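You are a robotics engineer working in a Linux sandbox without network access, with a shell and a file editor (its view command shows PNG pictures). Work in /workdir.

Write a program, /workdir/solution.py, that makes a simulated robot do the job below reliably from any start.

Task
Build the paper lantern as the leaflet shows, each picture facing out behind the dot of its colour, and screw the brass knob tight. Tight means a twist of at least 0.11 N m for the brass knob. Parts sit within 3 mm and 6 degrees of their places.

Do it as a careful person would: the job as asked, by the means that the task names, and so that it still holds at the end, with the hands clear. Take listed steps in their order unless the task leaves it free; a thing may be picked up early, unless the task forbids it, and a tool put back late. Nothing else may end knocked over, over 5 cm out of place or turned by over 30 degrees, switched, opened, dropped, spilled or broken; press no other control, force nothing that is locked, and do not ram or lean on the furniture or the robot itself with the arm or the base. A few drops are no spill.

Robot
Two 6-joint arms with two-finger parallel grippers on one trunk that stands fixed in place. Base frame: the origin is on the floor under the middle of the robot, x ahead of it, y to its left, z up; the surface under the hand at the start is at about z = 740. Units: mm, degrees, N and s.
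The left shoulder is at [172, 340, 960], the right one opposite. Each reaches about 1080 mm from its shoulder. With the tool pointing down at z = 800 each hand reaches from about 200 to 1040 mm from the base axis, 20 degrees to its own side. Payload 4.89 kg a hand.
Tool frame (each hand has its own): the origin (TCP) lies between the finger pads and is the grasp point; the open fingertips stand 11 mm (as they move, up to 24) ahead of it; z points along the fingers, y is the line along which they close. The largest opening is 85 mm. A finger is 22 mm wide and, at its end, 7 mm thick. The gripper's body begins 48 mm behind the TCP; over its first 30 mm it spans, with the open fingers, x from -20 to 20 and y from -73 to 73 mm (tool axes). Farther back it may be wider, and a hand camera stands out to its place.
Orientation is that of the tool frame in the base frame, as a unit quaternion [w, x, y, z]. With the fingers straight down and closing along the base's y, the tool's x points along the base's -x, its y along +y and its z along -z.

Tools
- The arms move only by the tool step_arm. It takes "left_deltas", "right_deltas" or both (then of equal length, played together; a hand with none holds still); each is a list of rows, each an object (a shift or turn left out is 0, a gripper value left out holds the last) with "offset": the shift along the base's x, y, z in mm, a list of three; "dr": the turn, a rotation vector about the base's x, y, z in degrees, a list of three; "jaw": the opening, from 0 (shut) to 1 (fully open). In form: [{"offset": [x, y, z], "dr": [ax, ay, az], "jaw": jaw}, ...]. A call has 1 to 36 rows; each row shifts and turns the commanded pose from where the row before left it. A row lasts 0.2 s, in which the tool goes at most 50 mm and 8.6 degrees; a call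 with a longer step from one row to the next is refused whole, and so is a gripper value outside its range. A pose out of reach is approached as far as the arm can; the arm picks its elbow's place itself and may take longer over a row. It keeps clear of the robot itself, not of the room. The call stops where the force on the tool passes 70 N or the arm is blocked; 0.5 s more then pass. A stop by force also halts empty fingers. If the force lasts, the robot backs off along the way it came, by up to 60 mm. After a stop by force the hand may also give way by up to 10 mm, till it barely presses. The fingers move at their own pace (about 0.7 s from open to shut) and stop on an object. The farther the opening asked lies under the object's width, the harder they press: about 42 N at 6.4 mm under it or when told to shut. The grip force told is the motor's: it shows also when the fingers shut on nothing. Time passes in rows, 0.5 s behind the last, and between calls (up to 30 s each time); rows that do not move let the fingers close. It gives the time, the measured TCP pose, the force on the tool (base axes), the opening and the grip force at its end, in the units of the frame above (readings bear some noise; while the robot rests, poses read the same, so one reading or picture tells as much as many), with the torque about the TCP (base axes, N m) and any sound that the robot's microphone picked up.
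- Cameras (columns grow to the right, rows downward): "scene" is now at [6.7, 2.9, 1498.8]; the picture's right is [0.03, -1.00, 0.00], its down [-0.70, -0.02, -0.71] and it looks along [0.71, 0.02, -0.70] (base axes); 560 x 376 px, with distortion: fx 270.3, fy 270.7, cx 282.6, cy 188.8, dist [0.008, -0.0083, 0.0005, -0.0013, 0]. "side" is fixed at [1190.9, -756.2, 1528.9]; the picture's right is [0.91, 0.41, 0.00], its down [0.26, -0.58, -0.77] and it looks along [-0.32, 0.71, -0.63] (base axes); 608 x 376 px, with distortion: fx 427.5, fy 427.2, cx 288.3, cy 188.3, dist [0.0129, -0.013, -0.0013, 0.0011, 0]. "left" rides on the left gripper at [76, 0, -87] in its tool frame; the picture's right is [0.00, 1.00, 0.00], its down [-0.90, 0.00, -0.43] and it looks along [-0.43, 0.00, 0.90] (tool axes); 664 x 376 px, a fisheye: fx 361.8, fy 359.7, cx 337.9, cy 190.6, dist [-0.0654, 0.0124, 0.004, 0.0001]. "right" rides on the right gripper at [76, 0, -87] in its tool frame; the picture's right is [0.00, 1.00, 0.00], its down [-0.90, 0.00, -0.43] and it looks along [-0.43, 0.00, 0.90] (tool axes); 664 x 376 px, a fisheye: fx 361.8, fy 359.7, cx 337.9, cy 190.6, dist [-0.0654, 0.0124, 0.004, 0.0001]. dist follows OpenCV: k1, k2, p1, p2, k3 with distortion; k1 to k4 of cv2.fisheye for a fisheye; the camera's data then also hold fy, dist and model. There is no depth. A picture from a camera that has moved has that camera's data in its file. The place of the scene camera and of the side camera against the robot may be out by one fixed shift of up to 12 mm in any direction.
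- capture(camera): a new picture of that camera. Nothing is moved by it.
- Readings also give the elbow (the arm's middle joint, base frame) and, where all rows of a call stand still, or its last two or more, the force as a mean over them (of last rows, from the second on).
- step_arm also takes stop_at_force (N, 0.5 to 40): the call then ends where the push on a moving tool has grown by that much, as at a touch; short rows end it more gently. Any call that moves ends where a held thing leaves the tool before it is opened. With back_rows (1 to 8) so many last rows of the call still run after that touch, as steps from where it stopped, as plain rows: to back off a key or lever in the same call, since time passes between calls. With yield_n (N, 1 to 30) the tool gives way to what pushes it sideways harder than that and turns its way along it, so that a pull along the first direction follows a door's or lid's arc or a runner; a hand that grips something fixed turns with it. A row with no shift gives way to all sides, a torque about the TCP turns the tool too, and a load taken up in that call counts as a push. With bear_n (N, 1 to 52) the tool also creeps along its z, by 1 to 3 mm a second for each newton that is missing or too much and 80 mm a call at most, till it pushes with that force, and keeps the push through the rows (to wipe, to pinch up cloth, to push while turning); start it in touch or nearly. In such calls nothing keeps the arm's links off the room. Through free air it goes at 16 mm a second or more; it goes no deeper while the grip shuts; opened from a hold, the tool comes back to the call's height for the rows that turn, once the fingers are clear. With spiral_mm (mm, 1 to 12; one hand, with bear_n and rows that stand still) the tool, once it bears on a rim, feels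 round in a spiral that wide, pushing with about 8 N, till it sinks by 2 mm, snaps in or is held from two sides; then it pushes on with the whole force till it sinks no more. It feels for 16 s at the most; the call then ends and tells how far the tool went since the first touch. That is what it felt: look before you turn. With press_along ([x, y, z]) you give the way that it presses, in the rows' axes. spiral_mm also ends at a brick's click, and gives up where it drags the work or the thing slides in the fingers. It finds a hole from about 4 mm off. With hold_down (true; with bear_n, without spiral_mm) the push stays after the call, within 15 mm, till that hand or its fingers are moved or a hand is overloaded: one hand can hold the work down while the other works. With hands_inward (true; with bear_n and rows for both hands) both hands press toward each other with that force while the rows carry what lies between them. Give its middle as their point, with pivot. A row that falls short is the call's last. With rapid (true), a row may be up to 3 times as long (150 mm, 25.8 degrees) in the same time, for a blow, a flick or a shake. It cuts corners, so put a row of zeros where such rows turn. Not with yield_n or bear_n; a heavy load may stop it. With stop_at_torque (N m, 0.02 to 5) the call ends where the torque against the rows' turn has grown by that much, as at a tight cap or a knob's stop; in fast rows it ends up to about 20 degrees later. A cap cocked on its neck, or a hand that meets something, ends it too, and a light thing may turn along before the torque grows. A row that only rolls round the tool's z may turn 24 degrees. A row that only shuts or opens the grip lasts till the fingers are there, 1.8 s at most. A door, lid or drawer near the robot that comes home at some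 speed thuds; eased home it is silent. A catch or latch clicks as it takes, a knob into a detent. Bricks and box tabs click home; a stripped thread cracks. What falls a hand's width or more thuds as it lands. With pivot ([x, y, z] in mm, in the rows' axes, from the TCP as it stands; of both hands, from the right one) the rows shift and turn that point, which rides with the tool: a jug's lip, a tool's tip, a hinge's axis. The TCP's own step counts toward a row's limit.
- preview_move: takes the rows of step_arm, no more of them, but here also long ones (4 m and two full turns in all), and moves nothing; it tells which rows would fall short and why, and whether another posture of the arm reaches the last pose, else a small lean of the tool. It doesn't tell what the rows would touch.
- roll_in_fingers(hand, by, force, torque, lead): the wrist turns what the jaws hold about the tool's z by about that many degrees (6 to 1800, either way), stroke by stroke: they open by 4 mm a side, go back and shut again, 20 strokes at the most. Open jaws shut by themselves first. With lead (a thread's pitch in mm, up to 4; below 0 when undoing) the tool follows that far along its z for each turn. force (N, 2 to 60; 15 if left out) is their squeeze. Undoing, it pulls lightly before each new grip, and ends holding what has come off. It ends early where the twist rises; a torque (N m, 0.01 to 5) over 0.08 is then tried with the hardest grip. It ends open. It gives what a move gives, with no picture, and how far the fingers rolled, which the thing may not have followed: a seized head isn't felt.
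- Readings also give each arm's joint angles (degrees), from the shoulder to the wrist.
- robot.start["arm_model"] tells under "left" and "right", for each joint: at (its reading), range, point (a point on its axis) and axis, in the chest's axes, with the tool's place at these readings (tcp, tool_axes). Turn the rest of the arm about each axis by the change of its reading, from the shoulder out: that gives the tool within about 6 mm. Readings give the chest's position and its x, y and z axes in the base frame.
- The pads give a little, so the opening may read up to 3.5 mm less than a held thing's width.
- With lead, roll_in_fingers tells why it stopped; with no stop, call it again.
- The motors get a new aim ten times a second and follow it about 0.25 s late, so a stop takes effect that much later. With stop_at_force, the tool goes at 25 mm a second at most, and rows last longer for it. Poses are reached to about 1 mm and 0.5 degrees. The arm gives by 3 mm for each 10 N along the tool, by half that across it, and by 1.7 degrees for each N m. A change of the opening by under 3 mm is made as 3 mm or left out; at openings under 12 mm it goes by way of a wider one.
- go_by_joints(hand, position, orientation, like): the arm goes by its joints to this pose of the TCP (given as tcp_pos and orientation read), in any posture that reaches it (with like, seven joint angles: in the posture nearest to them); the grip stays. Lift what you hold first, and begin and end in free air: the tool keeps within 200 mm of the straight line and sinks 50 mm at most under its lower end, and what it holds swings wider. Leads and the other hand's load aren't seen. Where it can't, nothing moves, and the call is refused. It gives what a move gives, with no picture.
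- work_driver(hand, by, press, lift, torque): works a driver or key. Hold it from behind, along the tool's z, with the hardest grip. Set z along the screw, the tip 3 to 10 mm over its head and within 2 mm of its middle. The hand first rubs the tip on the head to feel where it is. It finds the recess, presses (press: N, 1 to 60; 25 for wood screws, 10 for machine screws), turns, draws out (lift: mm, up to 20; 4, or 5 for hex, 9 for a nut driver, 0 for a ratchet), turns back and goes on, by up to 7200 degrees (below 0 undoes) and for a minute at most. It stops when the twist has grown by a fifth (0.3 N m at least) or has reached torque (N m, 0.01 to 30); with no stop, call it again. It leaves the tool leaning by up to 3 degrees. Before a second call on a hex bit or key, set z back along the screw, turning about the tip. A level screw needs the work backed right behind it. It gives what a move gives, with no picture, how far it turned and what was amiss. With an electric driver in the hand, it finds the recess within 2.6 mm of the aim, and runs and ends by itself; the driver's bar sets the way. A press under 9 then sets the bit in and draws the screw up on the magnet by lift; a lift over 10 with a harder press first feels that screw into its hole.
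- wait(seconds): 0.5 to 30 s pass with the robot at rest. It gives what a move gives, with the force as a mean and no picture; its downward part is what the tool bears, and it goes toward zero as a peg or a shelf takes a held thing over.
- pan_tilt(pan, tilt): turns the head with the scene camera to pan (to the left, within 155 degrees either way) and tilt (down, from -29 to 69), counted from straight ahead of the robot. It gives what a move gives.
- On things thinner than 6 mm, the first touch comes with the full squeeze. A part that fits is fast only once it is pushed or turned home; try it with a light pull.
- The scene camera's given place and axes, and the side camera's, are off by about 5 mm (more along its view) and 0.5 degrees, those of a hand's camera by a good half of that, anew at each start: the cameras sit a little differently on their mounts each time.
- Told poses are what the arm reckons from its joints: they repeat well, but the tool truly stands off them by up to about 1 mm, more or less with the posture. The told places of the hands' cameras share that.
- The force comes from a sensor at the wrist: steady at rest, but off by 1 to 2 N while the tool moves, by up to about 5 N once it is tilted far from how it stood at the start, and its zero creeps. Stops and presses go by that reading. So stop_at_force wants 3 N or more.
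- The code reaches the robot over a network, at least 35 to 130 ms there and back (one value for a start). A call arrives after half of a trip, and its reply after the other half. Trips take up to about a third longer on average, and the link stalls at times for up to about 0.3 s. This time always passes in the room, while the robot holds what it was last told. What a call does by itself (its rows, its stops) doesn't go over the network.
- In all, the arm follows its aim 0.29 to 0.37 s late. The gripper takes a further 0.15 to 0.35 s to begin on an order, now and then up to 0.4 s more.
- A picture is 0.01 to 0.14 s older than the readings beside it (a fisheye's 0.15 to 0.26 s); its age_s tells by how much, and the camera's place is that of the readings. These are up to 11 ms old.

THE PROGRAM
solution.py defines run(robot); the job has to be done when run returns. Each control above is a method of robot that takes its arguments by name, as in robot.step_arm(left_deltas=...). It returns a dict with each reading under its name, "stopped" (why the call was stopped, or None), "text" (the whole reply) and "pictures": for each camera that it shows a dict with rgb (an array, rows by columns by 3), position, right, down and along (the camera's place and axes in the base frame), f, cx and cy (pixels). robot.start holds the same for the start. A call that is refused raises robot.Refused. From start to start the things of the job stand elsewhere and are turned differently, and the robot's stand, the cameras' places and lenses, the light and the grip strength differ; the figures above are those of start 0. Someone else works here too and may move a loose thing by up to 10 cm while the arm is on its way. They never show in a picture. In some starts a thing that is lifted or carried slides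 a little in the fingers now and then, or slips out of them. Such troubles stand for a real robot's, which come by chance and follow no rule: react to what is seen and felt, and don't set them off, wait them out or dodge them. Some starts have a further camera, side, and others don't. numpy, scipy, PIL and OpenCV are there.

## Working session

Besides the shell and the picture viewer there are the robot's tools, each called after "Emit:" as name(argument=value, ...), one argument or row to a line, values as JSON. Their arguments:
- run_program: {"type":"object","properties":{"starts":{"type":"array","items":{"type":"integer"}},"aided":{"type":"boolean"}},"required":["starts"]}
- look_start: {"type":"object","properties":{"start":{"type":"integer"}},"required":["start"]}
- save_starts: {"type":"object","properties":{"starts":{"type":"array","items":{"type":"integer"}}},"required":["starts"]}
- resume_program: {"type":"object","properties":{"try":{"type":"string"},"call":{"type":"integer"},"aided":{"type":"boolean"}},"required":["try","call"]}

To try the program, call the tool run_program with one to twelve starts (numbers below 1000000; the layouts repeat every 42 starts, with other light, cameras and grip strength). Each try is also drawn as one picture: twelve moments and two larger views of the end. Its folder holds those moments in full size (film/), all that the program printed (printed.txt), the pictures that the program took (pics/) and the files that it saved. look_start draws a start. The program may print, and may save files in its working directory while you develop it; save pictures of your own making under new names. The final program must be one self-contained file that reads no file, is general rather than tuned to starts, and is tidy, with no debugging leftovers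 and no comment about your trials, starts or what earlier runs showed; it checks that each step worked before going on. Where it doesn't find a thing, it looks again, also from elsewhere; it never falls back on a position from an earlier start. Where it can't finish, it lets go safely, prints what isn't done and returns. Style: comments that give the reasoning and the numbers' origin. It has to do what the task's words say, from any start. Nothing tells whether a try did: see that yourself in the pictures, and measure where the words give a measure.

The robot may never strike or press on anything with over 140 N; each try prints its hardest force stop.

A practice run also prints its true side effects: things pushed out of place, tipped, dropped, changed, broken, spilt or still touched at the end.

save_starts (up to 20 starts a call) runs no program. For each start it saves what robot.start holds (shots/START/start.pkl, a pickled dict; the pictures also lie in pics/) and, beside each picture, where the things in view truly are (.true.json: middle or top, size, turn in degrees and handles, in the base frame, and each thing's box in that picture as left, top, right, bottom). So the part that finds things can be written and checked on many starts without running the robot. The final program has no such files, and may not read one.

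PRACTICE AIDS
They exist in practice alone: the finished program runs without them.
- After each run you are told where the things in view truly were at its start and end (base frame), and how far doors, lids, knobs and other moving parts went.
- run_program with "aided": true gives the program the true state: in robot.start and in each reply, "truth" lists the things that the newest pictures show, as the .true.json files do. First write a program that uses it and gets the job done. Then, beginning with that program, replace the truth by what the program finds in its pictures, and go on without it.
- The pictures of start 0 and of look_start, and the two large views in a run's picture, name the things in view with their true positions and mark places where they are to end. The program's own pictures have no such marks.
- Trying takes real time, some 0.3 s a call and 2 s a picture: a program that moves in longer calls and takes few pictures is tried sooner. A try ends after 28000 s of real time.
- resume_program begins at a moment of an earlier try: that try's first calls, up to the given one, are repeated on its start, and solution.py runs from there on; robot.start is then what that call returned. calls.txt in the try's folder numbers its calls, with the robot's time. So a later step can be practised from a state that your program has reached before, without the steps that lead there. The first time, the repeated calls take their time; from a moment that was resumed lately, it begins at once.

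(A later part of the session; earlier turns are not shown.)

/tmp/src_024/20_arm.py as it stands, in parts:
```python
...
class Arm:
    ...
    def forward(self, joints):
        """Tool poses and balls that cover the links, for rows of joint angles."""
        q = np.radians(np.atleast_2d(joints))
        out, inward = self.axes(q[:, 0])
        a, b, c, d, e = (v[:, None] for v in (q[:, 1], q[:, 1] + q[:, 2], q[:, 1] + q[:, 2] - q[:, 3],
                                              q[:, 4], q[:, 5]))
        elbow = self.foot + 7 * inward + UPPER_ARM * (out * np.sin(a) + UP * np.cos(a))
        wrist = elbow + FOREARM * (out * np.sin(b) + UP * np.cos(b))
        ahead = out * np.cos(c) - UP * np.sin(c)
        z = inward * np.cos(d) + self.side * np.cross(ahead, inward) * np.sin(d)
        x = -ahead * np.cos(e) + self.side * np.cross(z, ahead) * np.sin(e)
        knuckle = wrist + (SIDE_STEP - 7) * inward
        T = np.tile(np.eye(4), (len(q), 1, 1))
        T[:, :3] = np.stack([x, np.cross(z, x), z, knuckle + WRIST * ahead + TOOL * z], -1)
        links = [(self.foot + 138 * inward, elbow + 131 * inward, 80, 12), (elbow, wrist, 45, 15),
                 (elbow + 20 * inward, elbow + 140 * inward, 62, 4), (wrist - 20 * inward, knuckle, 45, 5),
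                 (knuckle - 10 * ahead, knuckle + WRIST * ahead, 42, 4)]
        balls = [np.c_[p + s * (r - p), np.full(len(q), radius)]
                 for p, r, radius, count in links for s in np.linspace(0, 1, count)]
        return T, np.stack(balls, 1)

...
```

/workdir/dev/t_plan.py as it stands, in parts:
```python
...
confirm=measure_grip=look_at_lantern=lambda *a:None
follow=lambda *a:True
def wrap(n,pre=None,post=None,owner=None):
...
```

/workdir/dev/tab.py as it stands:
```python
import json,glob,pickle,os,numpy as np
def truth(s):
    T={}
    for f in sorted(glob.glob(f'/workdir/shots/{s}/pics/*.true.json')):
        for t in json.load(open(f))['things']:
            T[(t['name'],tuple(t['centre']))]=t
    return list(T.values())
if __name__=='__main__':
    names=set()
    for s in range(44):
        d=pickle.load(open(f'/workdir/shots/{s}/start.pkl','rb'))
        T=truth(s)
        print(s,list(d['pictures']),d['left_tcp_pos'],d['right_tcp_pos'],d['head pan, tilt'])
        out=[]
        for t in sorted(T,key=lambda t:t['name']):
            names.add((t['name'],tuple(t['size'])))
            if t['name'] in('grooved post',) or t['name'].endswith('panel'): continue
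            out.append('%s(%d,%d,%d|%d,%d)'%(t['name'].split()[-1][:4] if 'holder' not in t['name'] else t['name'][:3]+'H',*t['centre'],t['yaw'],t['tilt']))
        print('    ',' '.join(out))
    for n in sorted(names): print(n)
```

```bash
cd /workdir; grep -il 'leant\|lean on' runs/*/log.txt runs/*/printed.txt runs/*/calls.txt 2>/dev/null; grep -h -i 'leant' runs/*/log.txt runs/*/printed.txt runs/*/calls.txt | cut -c1-330 | head -8; cat dev/t_reach.py | head -30; ls runs/023_start37 runs/023_start37/film | head -40
```

```text
runs/020_start165/log.txt
runs/023_start37/log.txt
runs/023_start54/log.txt
runs/023_start82/log.txt
runs/024_start491/log.txt
runs/006_start10/printed.txt
runs/009_start1/printed.txt
#29 t=52  left_deltas=12 rows -> [824.9, -57.0, 826.4] F[2.3, -1.5, 0.7] T[0.23, 0.17, -0.3] gap 85.0/0.0  the left upper arm leant on something, up to 5 N:
#58 t=156  left_deltas=13 rows stop_at_force=6.0 -> [960.6, 84.4, 788.3] F[0.6, 0.7, 0.5] T[-0.1, 0.08, -0.05] gap 46.4/0.1  the left upper arm leant on something, up to 36 N: hardest press of base, trunk or arm so far:36 N
#60 t=158  left_deltas=3 rows -> [960.6, 84.4, 781.9] F[1.6, 0.7, 0.4] T[-0.09, 0.18, -0.02] gap 46.4/0.2  the left upper arm leant on something, up to 56 N: hardest press of base, trunk or arm so far:56 N
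#61 t=160  left_deltas=1 rows -> [960.2, 84.2, 783.1] F[1.1, 0.5, 2.8] T[0.0, 0.19, -0.07] gap 26.0/22.0  the left upper arm leant on something, up to 57 N: hardest press of base, trunk or arm so far:57 N
#62 t=163  left_deltas=14 rows stop_at_force=20 -> [959.4, 83.5, 838.3] F[1.4, 1.2, 0.6] T[-0.18, 0.2, -0.1] gap 26.0/22.1  the left upper arm leant on something, up to 49 N: hardest press of base, trunk or arm so far:57 N
#55 t=151  right_deltas=13 rows stop_at_force=6.0 -> [1010.8, -168.0, 778.6] F[0.9, -0.5, -0.1] T[0.1, 0.11, 0.06] gap 42.3/0.0  the right upper arm leant on something, up to 57 N: hardest press of base, trunk or arm so far:56 N
#57 t=153  right_deltas=3 rows -> [1008.5, -168.9, 791.7] F[0.5, -0.4, -0.4] T[0.06, 0.05, 0.06] gap 42.3/0.2 stopped in row 3 (right hand): the arm was blocked (upper arm on something outside) the right upper arm leant on something, up to 82 N: hardest press of base, trunk or arm so far:82 N
#61 t=167  right_deltas=13 rows stop_at_force=6.0 -> [1010.8, -168.1, 778.2] F[0.3, -0.8, 0.0] T[0.13, 0.04, 0.11] gap 42.3/0.1  the right upper arm leant on something, up to 56 N: hardest press of base, trunk or arm so far:82 N
exec(open('/workdir/dev/exp_common.py').read())
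import json
bases=json.load(open('bases.json')); arms={h:Arm(h) for h in('left','right')}
def minlean(h,poses,headings,z):
    for lean in range(0,76,5):
        for a in headings:
            for sg in (1,-1):
                G=shift(z=z)@fingers_down(a,sg*lean)
                if all(arms[h].joints(T@G) is not None for T in poses): return lean
    return 99
for s in range(42):
    B=standing(*bases[str(s)],0,90 if s!=10 else -90); T=shot_truth(s)
    def both(poses,heads,z): return '%2d/%2d'%tuple(minlean(h,poses,heads,z) for h in arms)
    so=[both([B@turn(z=90*k)@shift(-48,-48,d) for d in(0,25)],(0,90,180,270),862) for k in range(4)]
    pa=[both([B@turn(z=90*k)@shift(0,-48,d) for d in(12,135)],(0,180),856) for k in range(4)]
    def src(n,heads,z): 
        t=[t for t in T if n in t['name']]; return ' '.join(both([standing(*x['centre'][:2],d,x['yaw']) for d in(0,40)],heads,z) for x in t[:1])
    print('%2d'%s,bases[str(s)],'sock',*so,'pan',*pa,'top',both([B@shift(z=d) for d in(0,25)],(0,90,180,270),925),'| src cand',src('candle',range(0,360,15),775),'chim',src('chim',range(0,360,15),800),'lid',src('lid',(0,90,180,270),775),'knob',src('knob',range(0,360,15),765))
runs/023_start37:
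calls.txt
cap
film.png
log.txt
printed.txt
solution.py
state_0052.pkl
state_0053.pkl
state_0070.pkl
state_0071.pkl
state_0089.pkl
state_0106.pkl
state_0129.pkl
state_0147.pkl
state_0165.pkl
state_0183.pkl
state_0203.pkl
state_0222.pkl
state_0242.pkl
state_0261.pkl
state_0280.pkl
state_0298.pkl
state_0315.pklls: cannot access 'runs/023_start37/film': No such file or directory
```

```bash
cd /workdir; grep -h -i 'leant' runs/024_start491/log.txt runs/020_start165/log.txt runs/023_start82/log.txt| cut -c1-300; grep -B8 -i leant runs/024_start491/log.txt | cut -c1-170; grep -c leant runs/025*/log.txt
```

```text
#95 t=230  left_deltas=13 rows stop_at_force=6.0 -> [1001.9, 12.1, 802.4] F[-0.8, -0.7, -0.5] T[0.04, -0.06, 0.12] gap 79.2/0.1  the left upper arm leant on something, up to 8 N:
#97 t=231  left_deltas=3 rows -> [1004.0, 9.9, 801.2] F[-2.0, -0.9, -0.2] T[0.07, -0.18, 0.2] gap 79.2/0.0  the left upper arm leant on something, up to 7 N:
#29 t=52  left_deltas=12 rows -> [824.9, -57.0, 826.4] F[2.3, -1.5, 0.7] T[0.23, 0.17, -0.3] gap 85.0/0.0  the left upper arm leant on something, up to 5 N:
#303 t=675  right_deltas=13 rows stop_at_force=6.0 -> [1038.8, -288.1, 774.4] F[0.8, -0.6, 0.0] T[0.05, 0.13, 0.06] gap 42.0/0.0  the right upper arm leant on something, up to 25 N:
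#305 t=677  right_deltas=3 rows -> [1039.1, -288.3, 770.8] F[0.7, -0.3, 0.0] T[-0.01, 0.1, 0.04] gap 42.0/0.0  the right upper arm leant on something, up to 43 N: hardest press of base, trunk or arm so far:43 N
#306 t=679  right_deltas=1 rows -> [1038.8, -288.8, 771.0] F[0.9, -0.5, 0.2] T[0.0, 0.18, 0.04] gap 22.1/28.4  the right upper arm leant on something, up to 47 N: hardest press of base, trunk or arm so far:47 N
#307 t=682  right_deltas=14 rows stop_at_force=20 -> [1038.1, -289.2, 826.7] F[1.1, 0.0, -0.8] T[-0.05, 0.16, 0.0] gap 22.1/28.6  the right upper arm leant on something, up to 47 N: hardest press of base, trunk or arm so far:47 N
   follow candle True moved (1.0 -0.0 0.5|-0.0 0.0 0.2) off (1.0 -0.0 0.5|-0.0 0.0 0.2) sup 0.78 0.72 T[battery d[ 1.1 -1.1  0. ] yaw 62.0/-20 tilt 1/0.1]
#91 t=219  left_deltas=1 rows -> [848.2, -49.4, 843.8] F[0.8, -0.5, -0.6] T[0.07, 0.11, -0.01] gap 61.9/0.1  
CHECKPOINT 91
== choose chimney [1012.4    2.8  740. ]  left lean 40 cost 7.7 SEAT 3.4s
#92 t=225  left_deltas=8 rows -> [1003.0, 11.0, 862.9] F[-0.9, -0.7, -0.2] T[0.04, -0.08, 0.12] gap 79.2/0.1  
#93 capture left
   confirm chimney (-0.7 0.9 0.0|0.0 0.0 0.0) sup 0.84 T[frosted d[-0.3  0.7  0. ] yaw -101.0/0 tilt 0/0.0]
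#94 t=227  left_deltas=3 rows -> [1001.8, 11.8, 861.7] F[-1.4, -0.4, -0.2] T[0.0, -0.15, 0.15] gap 79.2/0.2  
#95 t=230  left_deltas=13 rows stop_at_force=6.0 -> [1001.9, 12.1, 802.4] F[-0.8, -0.7, -0.5] T[0.04, -0.06, 0.12] gap 79.2/0.1  the left upper arm leant on something, up
#96 capture left
   confirm chimney (2.5 -2.1 0.0|0.0 0.0 0.0) sup 0.84 T[frosted d[ 2.2 -1.4  0. ] yaw -101.0/0 tilt 0/0.0]
#97 t=231  left_deltas=3 rows -> [1004.0, 9.9, 801.2] F[-2.0, -0.9, -0.2] T[0.07, -0.18, 0.2] gap 79.2/0.0  the left upper arm leant on something, up to 7 N:
runs/025_start1008/log.txt:0
runs/025_start1009/log.txt:0
runs/025_start1011/log.txt:0
runs/025_start1012/log.txt:0
runs/025_start1014/log.txt:0
runs/025_start1015/log.txt:0
runs/025_start1016/log.txt:0
runs/025_start1017/log.txt:0
```

```bash
cd /workdir/dev; sed -i 's/^follow=lambda \*a:True/follow=has_caught=tighten=lambda *a:True/' t_plan.py; sed -i 's/elbow + 131 \* inward, 80, 12/elbow + 131 * inward, 85, 12/' src/10_geometry.py src/20_arm.py; grep -n '131 \* inward' src/*; export OMP_NUM_THREADS=1; (python3 t_plan.py $(seq 0 2 41) > /tmp/p0 &  python3 t_plan.py $(seq 1 2 41) > /tmp/p1; wait); sort -n /tmp/p0 /tmp/p1 | cut -c1-200
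```

```text
src/20_arm.py:67:        links = [(self.foot + 138 * inward, elbow + 131 * inward, 85, 12), (elbow, wrist, 45, 15),
0 850,0 ca:l0 ch:l5 po:l20 po:l20 po:l10 po:l10 gr:r15 pu:r15 re:r15 ye:r35 fr:r35 li:l5 kn:l-68 screw:l10/120 gap 20 rows 3546 13s
1 750,-50 kn:l-77* ca:l5 ch:l0 po:l10 po:l10 po:r10 po:l10 gr:r15 pu:r15 re:r15 ye:r15 fr:r5 li:l0 kn:l-68 screw:l0/270 gap 22 rows 3378 14s
2 700,50 ca:l0 ch:l0 po:l10 po:l10 po:l10 po:l10 gr:r15 pu:r15 re:l15 ye:l15 fr:r5 li:r-5 kn:r-73 screw:r0/270 gap 16 rows 3217 11s
3 750,-100 kn:l-77* ca:l0 ch:l5 po:r10 po:l10 po:l10 po:l10 gr:r15 pu:r15 re:r15 ye:r15 fr:r5 li:r0 kn:l-68 screw:l0/270 gap 22 rows 3401 13s
4 750,0 ca:r0 ch:l0 po:l10 po:l10 po:l5 po:l10 gr:r15 pu:r15 re:l15 ye:r10 fr:r5 li:l10 kn:l-68 screw:l0/270 gap 18 rows 3287 10s
5 800,50 ca:r5 ch:l0 po:l10 po:l10 po:l10 po:l10 gr:r15 pu:r15 re:r15 ye:r25 fr:r15 li:l0 kn:r-78 screw:l0/270 gap 19 rows 3289 10s
6 750,-100 ca:r0 ch:l10 po:r10 po:l10 po:l10 po:l10 gr:r15 pu:r15 re:r15 ye:r15 fr:r5 li:l0 kn:l-68 screw:l0/270 gap 22 rows 3326 13s
7 750,-100 ca:l5 ch:l5 po:l15 po:l10 po:l10 po:l10 gr:r15 pu:r15 re:r15 ye:r15 fr:r5 li:r0 kn:l-73 screw:l0/270 gap 18 rows 3178 11s
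8 800,-100 ca:l10 ch:r0 po:l25 po:l15 po:l5 po:l10 gr:r15 pu:r15 re:r15 ye:r15 fr:r10 li:l10 kn:l-68 screw:r0/270 gap 22 rows 3417 12s
9 800,-100 ca:l15 ch:l5 po:l25 po:l20 po:l15 po:l10 gr:r15 pu:r15 re:r15 ye:r15 fr:r5 li:r0 kn:l-73 screw:r0/270 gap 21 rows 3232 11s
10 650,0 kn:l-77* ca:l0 ch:r0 po:r10 po:r10 po:r10 po:r10 gr:l15 pu:l15 re:l10 ye:l10 fr:l5 li:l0 kn:l-68 screw:l0/270 gap 19 rows 3333 14s
11 850,0 kn:l-77* ca:l5 ch:l5 po:l20 po:l10 po:l5 po:l5 gr:r15 pu:r15 re:r15 ye:r35 fr:r5 li:l5 kn:l-68 screw:l10/120 gap 21 rows 3632 12s
12 850,-50 !!no hand can bring the frame to its place gap 99 rows 0 5s
13 850,0 kn:l-57* ca:r5 ch:l5 po:l20 po:l20 po:l10 po:l10 gr:r15 pu:r15 re:r15 ye:r35 fr:r10 li:l5 kn:r-68 screw:l10/120 gap 17 rows 3891 13s
14 700,-50 ca:l10 ch:l0 po:l10 po:l10 po:l10 po:l10 gr:r15 pu:r15 re:r15 ye:r15 fr:r5 li:l0 kn:l-68 screw:l0/270 gap 21 rows 3120 11s
15 800,-50 ca:l0 ch:l0 po:l20 po:l10 po:l10 po:l10 gr:r15 pu:r15 re:r15 ye:r15 fr:r5 li:r0 kn:l-78 screw:r0/270 gap 22 rows 3213 12s
16 750,-100 kn:l-77* ca:l0 ch:l10 po:l15 po:l10 po:l10 po:l10 gr:r15 pu:r15 re:r15 ye:r15 fr:r5 li:l0 kn:l-68 screw:l0/270 gap 21 rows 3345 13s
17 800,-50 ca:l0 ch:l0 po:l20 po:l10 po:l10 po:l10 gr:r15 pu:r15 re:r15 ye:r15 fr:r5 li:r0 kn:l-68 screw:r0/270 gap 21 rows 3193 10s
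18 850,0 kn:l-77* ca:l5 ch:l5 po:l20 po:l15 po:l10 po:l5 gr:r15 pu:r15 re:r15 ye:r35 fr:r20 li:l5 kn:l-68 screw:l10/120 gap 19 rows 3609 12s
19 800,-50 ca:l50 ch:l5 po:r10 po:l15 po:l10 po:l10 gr:r15 pu:r15 re:r15 ye:r15 fr:r5 li:l15 kn:r-68 screw:r0/270 gap 22 rows 3334 15s
20 750,-50 kn:r-77* ca:r0 ch:r0 po:l10 po:l10 po:l10 po:l10 gr:r15 pu:r15 re:r15 ye:r15 fr:r5 li:l0 kn:r-68 screw:l0/270 gap 22 rows 3404 15s
21 800,-100 ca:l10 ch:r0 po:r25 po:l20 po:l10 po:l10 gr:r15 pu:r15 re:r15 ye:r15 fr:r5 li:r10 kn:l-78 screw:r0/270 gap 20 rows 3306 12s
22 750,0 ca:l5 ch:l0 po:l10 po:l10 po:l10 po:l10 gr:r10 pu:r15 re:l15 ye:r15 fr:r5 li:l0 kn:l-68 screw:l0/270 gap 22 rows 3206 11s
23 800,50 ca:l5 ch:l5 po:l10 po:l10 po:l10 po:l10 gr:r15 pu:r15 re:l15 ye:r25 fr:r5 li:l0 kn:l-68 screw:l0/270 gap 21 rows 3137 11s
24 700,-50 kn:r-77* ca:l0 ch:l10 po:l10 po:l10 po:l10 po:l10 gr:r15 pu:r15 re:l15 ye:r15 fr:r20 li:l0 kn:l-68 screw:l0/270 gap 22 rows 3485 15s
25 800,-50 ca:l0 ch:l5 po:l20 po:l10 po:l10 po:l10 gr:r15 pu:r15 re:r15 ye:r15 fr:r5 li:l5 kn:l-83 screw:r0/270 gap 22 rows 3221 13s
26 850,50 ca:l0 ch:l30 po:l15 po:l15 po:l10 po:l10 gr:r15 pu:r15 re:l25 ye:r40 fr:r5 li:l0 kn:l-68 screw:l0/270 gap 7 rows 3145 11s
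27 850,50 kn:r-77* ca:l5 ch:l20 po:l15 po:l15 po:l10 po:l10 gr:r15 pu:r15 re:l15 ye:l45 fr:r5 li:l5 kn:r-68 screw:l0/270 gap 21 rows 3511 13s
28 800,0 ca:l0 ch:r0 po:l15 po:l10 po:l10 po:l10 gr:r15 pu:r15 re:r15 ye:r20 fr:r5 li:l25 kn:l-68 screw:l0/270 gap 22 rows 3225 10s
29 850,-50 ca:l10 ch:l45 po:l25 po:l30 po:l10 po:l15 gr:r15 pu:r15 re:r15 ye:r30 fr:r5 li:l15 kn:l-83 screw:r0/270 gap 22 rows 3224 13s
30 800,0 kn:l-77* ca:r0 ch:l0 po:l15 po:l10 po:l10 po:l10 gr:r15 pu:r15 re:l15 ye:r20 fr:r15 li:l20 kn:l-68 screw:l0/270 gap 20 rows 3475 13s
31 850,0 kn:l-77* ca:r5 ch:l5 po:l20 po:l20 po:l10 po:l10 gr:r15 pu:r15 re:l15 ye:r30 fr:l5 li:l5 kn:l-68 screw:l10/120 gap 7 rows 3799 13s
32 850,0 ca:l5 ch:l5 po:l20 po:l20 po:l10 po:l10 gr:r15 pu:r15 re:l15 ye:r30 fr:r5 li:r5 kn:l-68 screw:l10/120 gap 7 rows 3596 11s
33 800,-50 kn:l-82* ca:r0 ch:l0 po:l20 po:l10 po:l10 po:l10 gr:r15 pu:r15 re:r15 ye:r15 fr:r5 li:l5 kn:l-68 screw:r0/270 gap 19 rows 3445 14s
34 700,-100 kn:r-77* ca:l0 ch:l0 po:r10 po:l10 po:l10 po:l15 gr:r15 pu:r15 re:l15 ye:r15 fr:r5 li:l0 kn:l-68 screw:l0/270 gap 22 rows 3583 16s
35 900,-50 !!no hand can bring the candle to its place gap 99 rows 0 6s
36 700,50 kn:r-82* ca:l0 ch:r0 po:l15 po:l10 po:l10 po:l10 gr:r15 pu:r15 re:l15 ye:l20 fr:r5 li:l0 kn:r-68 screw:r0/270 gap 22 rows 3597 15s
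37 800,50 !!no hand can bring the lid to its place gap 99 rows 0 2s
38 750,0 kn:l-77* ca:l0 ch:l0 po:l10 po:l10 po:l10 po:l10 gr:r15 pu:r15 re:l15 ye:l15 fr:r5 li:l0 kn:l-68 screw:l0/270 gap 21 rows 3380 13s
39 800,-100 ca:r5 ch:l20 po:r20 po:l20 po:l10 po:l10 gr:r15 pu:r15 re:r15 ye:r15 fr:r30 li:l15 kn:l-68 screw:r0/270 gap 20 rows 3389 16s
40 900,-100 !!no hand can bring the frame to its place gap 99 rows 0 6s
41 700,-50 ca:l10 ch:l0 po:l10 po:l10 po:l10 po:l10 gr:r15 pu:r15 re:l15 ye:r15 fr:r5 li:l0 kn:l-68 screw:l0/270 gap 20 rows 3247 12s
```

```bash
cd /workdir; ls; ls dev dev/src; wc -l dev/src/*; cat dev/cfg.json; cat dev/main.py; cat dev/hooks.py
```

```text
dev
pics
runs
shots
solution.py
start0
dev:
__pycache__
bases.json
bases.py
cal.py
caps.py
cfg.json
collect.py
devtools.py
dims.py
ed.py
exp_common.py
hooks.py
kin0.py
lib.py
main.py
mom.py
mont.py
pr.sh
rect1.py
show.py
src
sv.py
t_class.py
t_find.py
t_grip.py
t_kin.py
t_plan.py
t_reach.py
tab.py
top0.py
top1.py
v.py
vdev.py
zm.py

dev/src:
10_geometry.py
20_arm.py
30_vision.py
40_shapes.py
50_bench.py
60_grips.py
70_survey.py
75_watch.py
80_moves.py
85_knob.py
89_job.py
   81 dev/src/10_geometry.py
  189 dev/src/20_arm.py
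  314 dev/src/30_vision.py
  188 dev/src/40_shapes.py
  208 dev/src/50_bench.py
  154 dev/src/60_grips.py
  217 dev/src/70_survey.py
  120 dev/src/75_watch.py
  153 dev/src/80_moves.py
   83 dev/src/85_knob.py
   48 dev/src/89_job.py
 1755 total
{"checkpoints":true}
"""Development driver: the real sources, plus logging, checkpoints and comparison with the truth."""
import sys,glob,pickle,time,os,traceback,json
sys.path.insert(0,'/workdir/dev')
for _f in sorted(glob.glob('/workdir/dev/src/[1-8]*.py')): exec(compile(open(_f).read(),_f,'exec'))
from devtools import Logged
np.set_printoptions(precision=1,suppress=True,linewidth=170)
exec(open('/workdir/dev/hooks.py').read())
CFG=json.load(open('/workdir/dev/cfg.json'))
R=None; STATE={}
def log(*a):
    R.log.write(' '.join(str(x) for x in a)+'\n'); R.log.flush()
def six(D): return '(%.1f %.1f %.1f|%.1f %.1f %.1f)'%(*D[:3,3],*rotvec(D))
KN={k:v for k,v in list(globals().items()) if isinstance(v,Kind)}; NK={v:k for k,v in KN.items()}
def truth_of(thing):
    c=[t for t in R.seen if t['name'].endswith(thing.name.split()[-1] if 'holder' not in thing.name else thing.name)]
    if not c: return 'T-'
    t=min(c,key=lambda t:np.linalg.norm(np.array(t['centre'][:2])-thing.pose[:2,3]))
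    h={'post':65,'panel':53.8,'frame':5.2,'lid':17.5,'knob':16.5,'candle':25,'chimney':33}.get(thing.kind.name,0)
    return 'T[%s d%s yaw %s/%.0f tilt %s/%.1f]'%(t['name'].split()[0],apply(thing.pose,(0,0,h))-t['centre'],t['yaw'],yaw_of(thing.pose),t['tilt'],tilt_of(thing.pose))
def dump(bench):
    ix=lambda t:bench.things.index(t)
    return dict(things=[(NK[t.kind],t.pose,t.name,t.place.pose,t.place.entry,[ix(s) for s in t.place.supports]) for t in bench.things],walls=bench.walls,area=bench.area,
        cam=[h.camera_error for h in bench.hands],corr=[h.correction for h in bench.hands],arm=[h.arm_error for h in bench.hands],load=[(ix(h.load),h.grip) if h.load else None for h in bench.hands],
        dots=STATE.get('dots'),done=[ix(t) for t in STATE.get('done',[])],n=R.n)
def restore(bench,d):
    bench.things=[Thing(KN[k],p) for k,p,*_ in d['things']]; bench.walls=d['walls']; bench.area=d.get('area',(250,1200,-600,600))
    for t,(k,p,n,pp,e,s) in zip(bench.things,d['things']): t.name=n; t.place=Place(pp,e,tuple(bench.things[i] for i in s))
    for h,c,k,l,a in zip(bench.hands,d['cam'],d['corr'],d['load'],d['arm']):
        h.arm_error=a; h.camera_error=c; h.correction=k
        if l: h.load,h.grip=bench.things[l[0]],l[1]
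def wrap(name,before=None,after=None):
    f=globals()[name]
    def g(*a,**k):
        t0=time.process_time(); pre=before(*a,**k) if before else None
        try: r=f(*a,**k)
        except Trouble as e: log('   !!',name,type(e).__name__,e); raise
        if after: after(r,pre,time.process_time()-t0,*a,**k)
        return r
    globals()[name]=g
SUP=[]
wrap('refine',after=lambda r,p,dt,*a,**k:SUP.append(r[1]))
def sup():
    s='sup '+' '.join('%.2f'%x for x in SUP[-3:]); SUP.clear(); return s
wrap('find',after=lambda r,p,dt,kind,*a,**k:log('   find',kind.name,r[0][:3,3],'%.0f score %.2f %.1fs'%(yaw_of(r[0]),r[1],dt)))
wrap('calibrate',after=lambda r,p,dt,h,base,v:log('   cal',h.name,six(h.camera_error),six(r)))
wrap('read_grooves',after=lambda r,p,dt,b,t,v:log('   grooves',t.pose[:3,3],'%.0f'%yaw_of(t.pose),len(v)))
wrap('read_picture',after=lambda r,p,dt,b,t,v:log('   picture',t.pose[:3,3],'%.0f'%yaw_of(t.pose),np.round(r*100),len(v)))
wrap('choose',after=lambda p,_,dt,b,t,seat,later=():log('== choose',t.name,t.pose[:3,3],'later' if later else '',p.hand and '%s lean %.0f cost %.1f %s'%(p.hand.name,np.degrees(np.arcsin(-p.grip[2,0])),p.cost,'SEAT' if p.place is seat else p.goal[:3,3]),'%.1fs'%dt))
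wrap('confirm',lambda b,t,v,r:(SUP.clear(),t.pose)[1],lambda r,p,dt,b,t,v,_:log('   confirm',t.name,six(inv(p)@t.pose),sup(),truth_of(t)))
wrap('follow',lambda b,t,v:(SUP.clear(),t.pose)[1],lambda r,p,dt,b,t,v:log('   follow',t.name,r,'moved',six(inv(p)@t.pose),'off',six(inv(t.place.pose)@t.pose),sup(),truth_of(t)))
wrap('measure_grip',lambda b,h,v:(SUP.clear(),h.grip)[1],lambda r,p,dt,b,h,v:log('   grip',h.load.name,six(p@inv(h.grip)),sup(),truth_of(h.load)))
def _lal(v,p,dt,b,h):
    log('   lantern',six(inv(b.all(BASE)[0].pose)@h.correction@b.all(BASE)[0].pose),sup()); pickle.dump(dump(b),open('cap/%04d.state'%R.n,'wb'))
wrap('look_at_lantern',lambda *a:SUP.clear(),_lal)
_feel=Hand.feel
def feel(s,T,step,force):
    r=_feel(s,T,step,force)
    if s.load: log('      tip err',six(inv(T@inv(s.grip))@s.load.pose))
    return r
Hand.feel=feel
_look=Hand.look
def look(s):
    v=_look(s)
    if STATE.get('dots'): pickle.dump(dump(STATE['bench']),open('cap/%04d.state'%R.n,'wb'))
    return v
Hand.look=look
def checkpoint(bench,*a,**k):
    h=bench.hands[0]; h.play([{}]); pickle.dump(dump(bench),open('state_%04d.pkl'%R.n,'wb')); log('CHECKPOINT',R.n)
if CFG.get('checkpoints'): wrap('install',checkpoint); wrap('screw',checkpoint)
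_survey=survey
def survey(bench):
    STATE['bench']=bench
    if CFG.get('resume'):
        d=pickle.load(open(glob.glob('/workdir/runs/'+CFG['resume'])[0],'rb')); restore(bench,d); R.n=d['n']; STATE['dots']=d['dots']; STATE['done0']=[bench.things[i] for i in d['done']]
    else: STATE['dots']=_survey(bench)
    return STATE['dots']
_build=build
def build(bench,dots,done):
    STATE['done']=done; done+=STATE.get('done0',[]); return _build(bench,dots,done)
_run=run
def run(robot):
    global R
    R=Logged(robot,False); t0=time.time()
    if CFG.get('patch'): exec(open(CFG['patch']).read(),globals())
    try: _run(R)
    except Exception: print(traceback.format_exc()[-1500:])
    print('calls',R.n,'clock %.0f real %.0f cpu %.0f'%(R.last['clock'],time.time()-t0,time.process_time()))
wrap('has_caught',lambda *a:SUP.clear(),lambda r,p,dt,*a:log('   caught',r,sup()))
```

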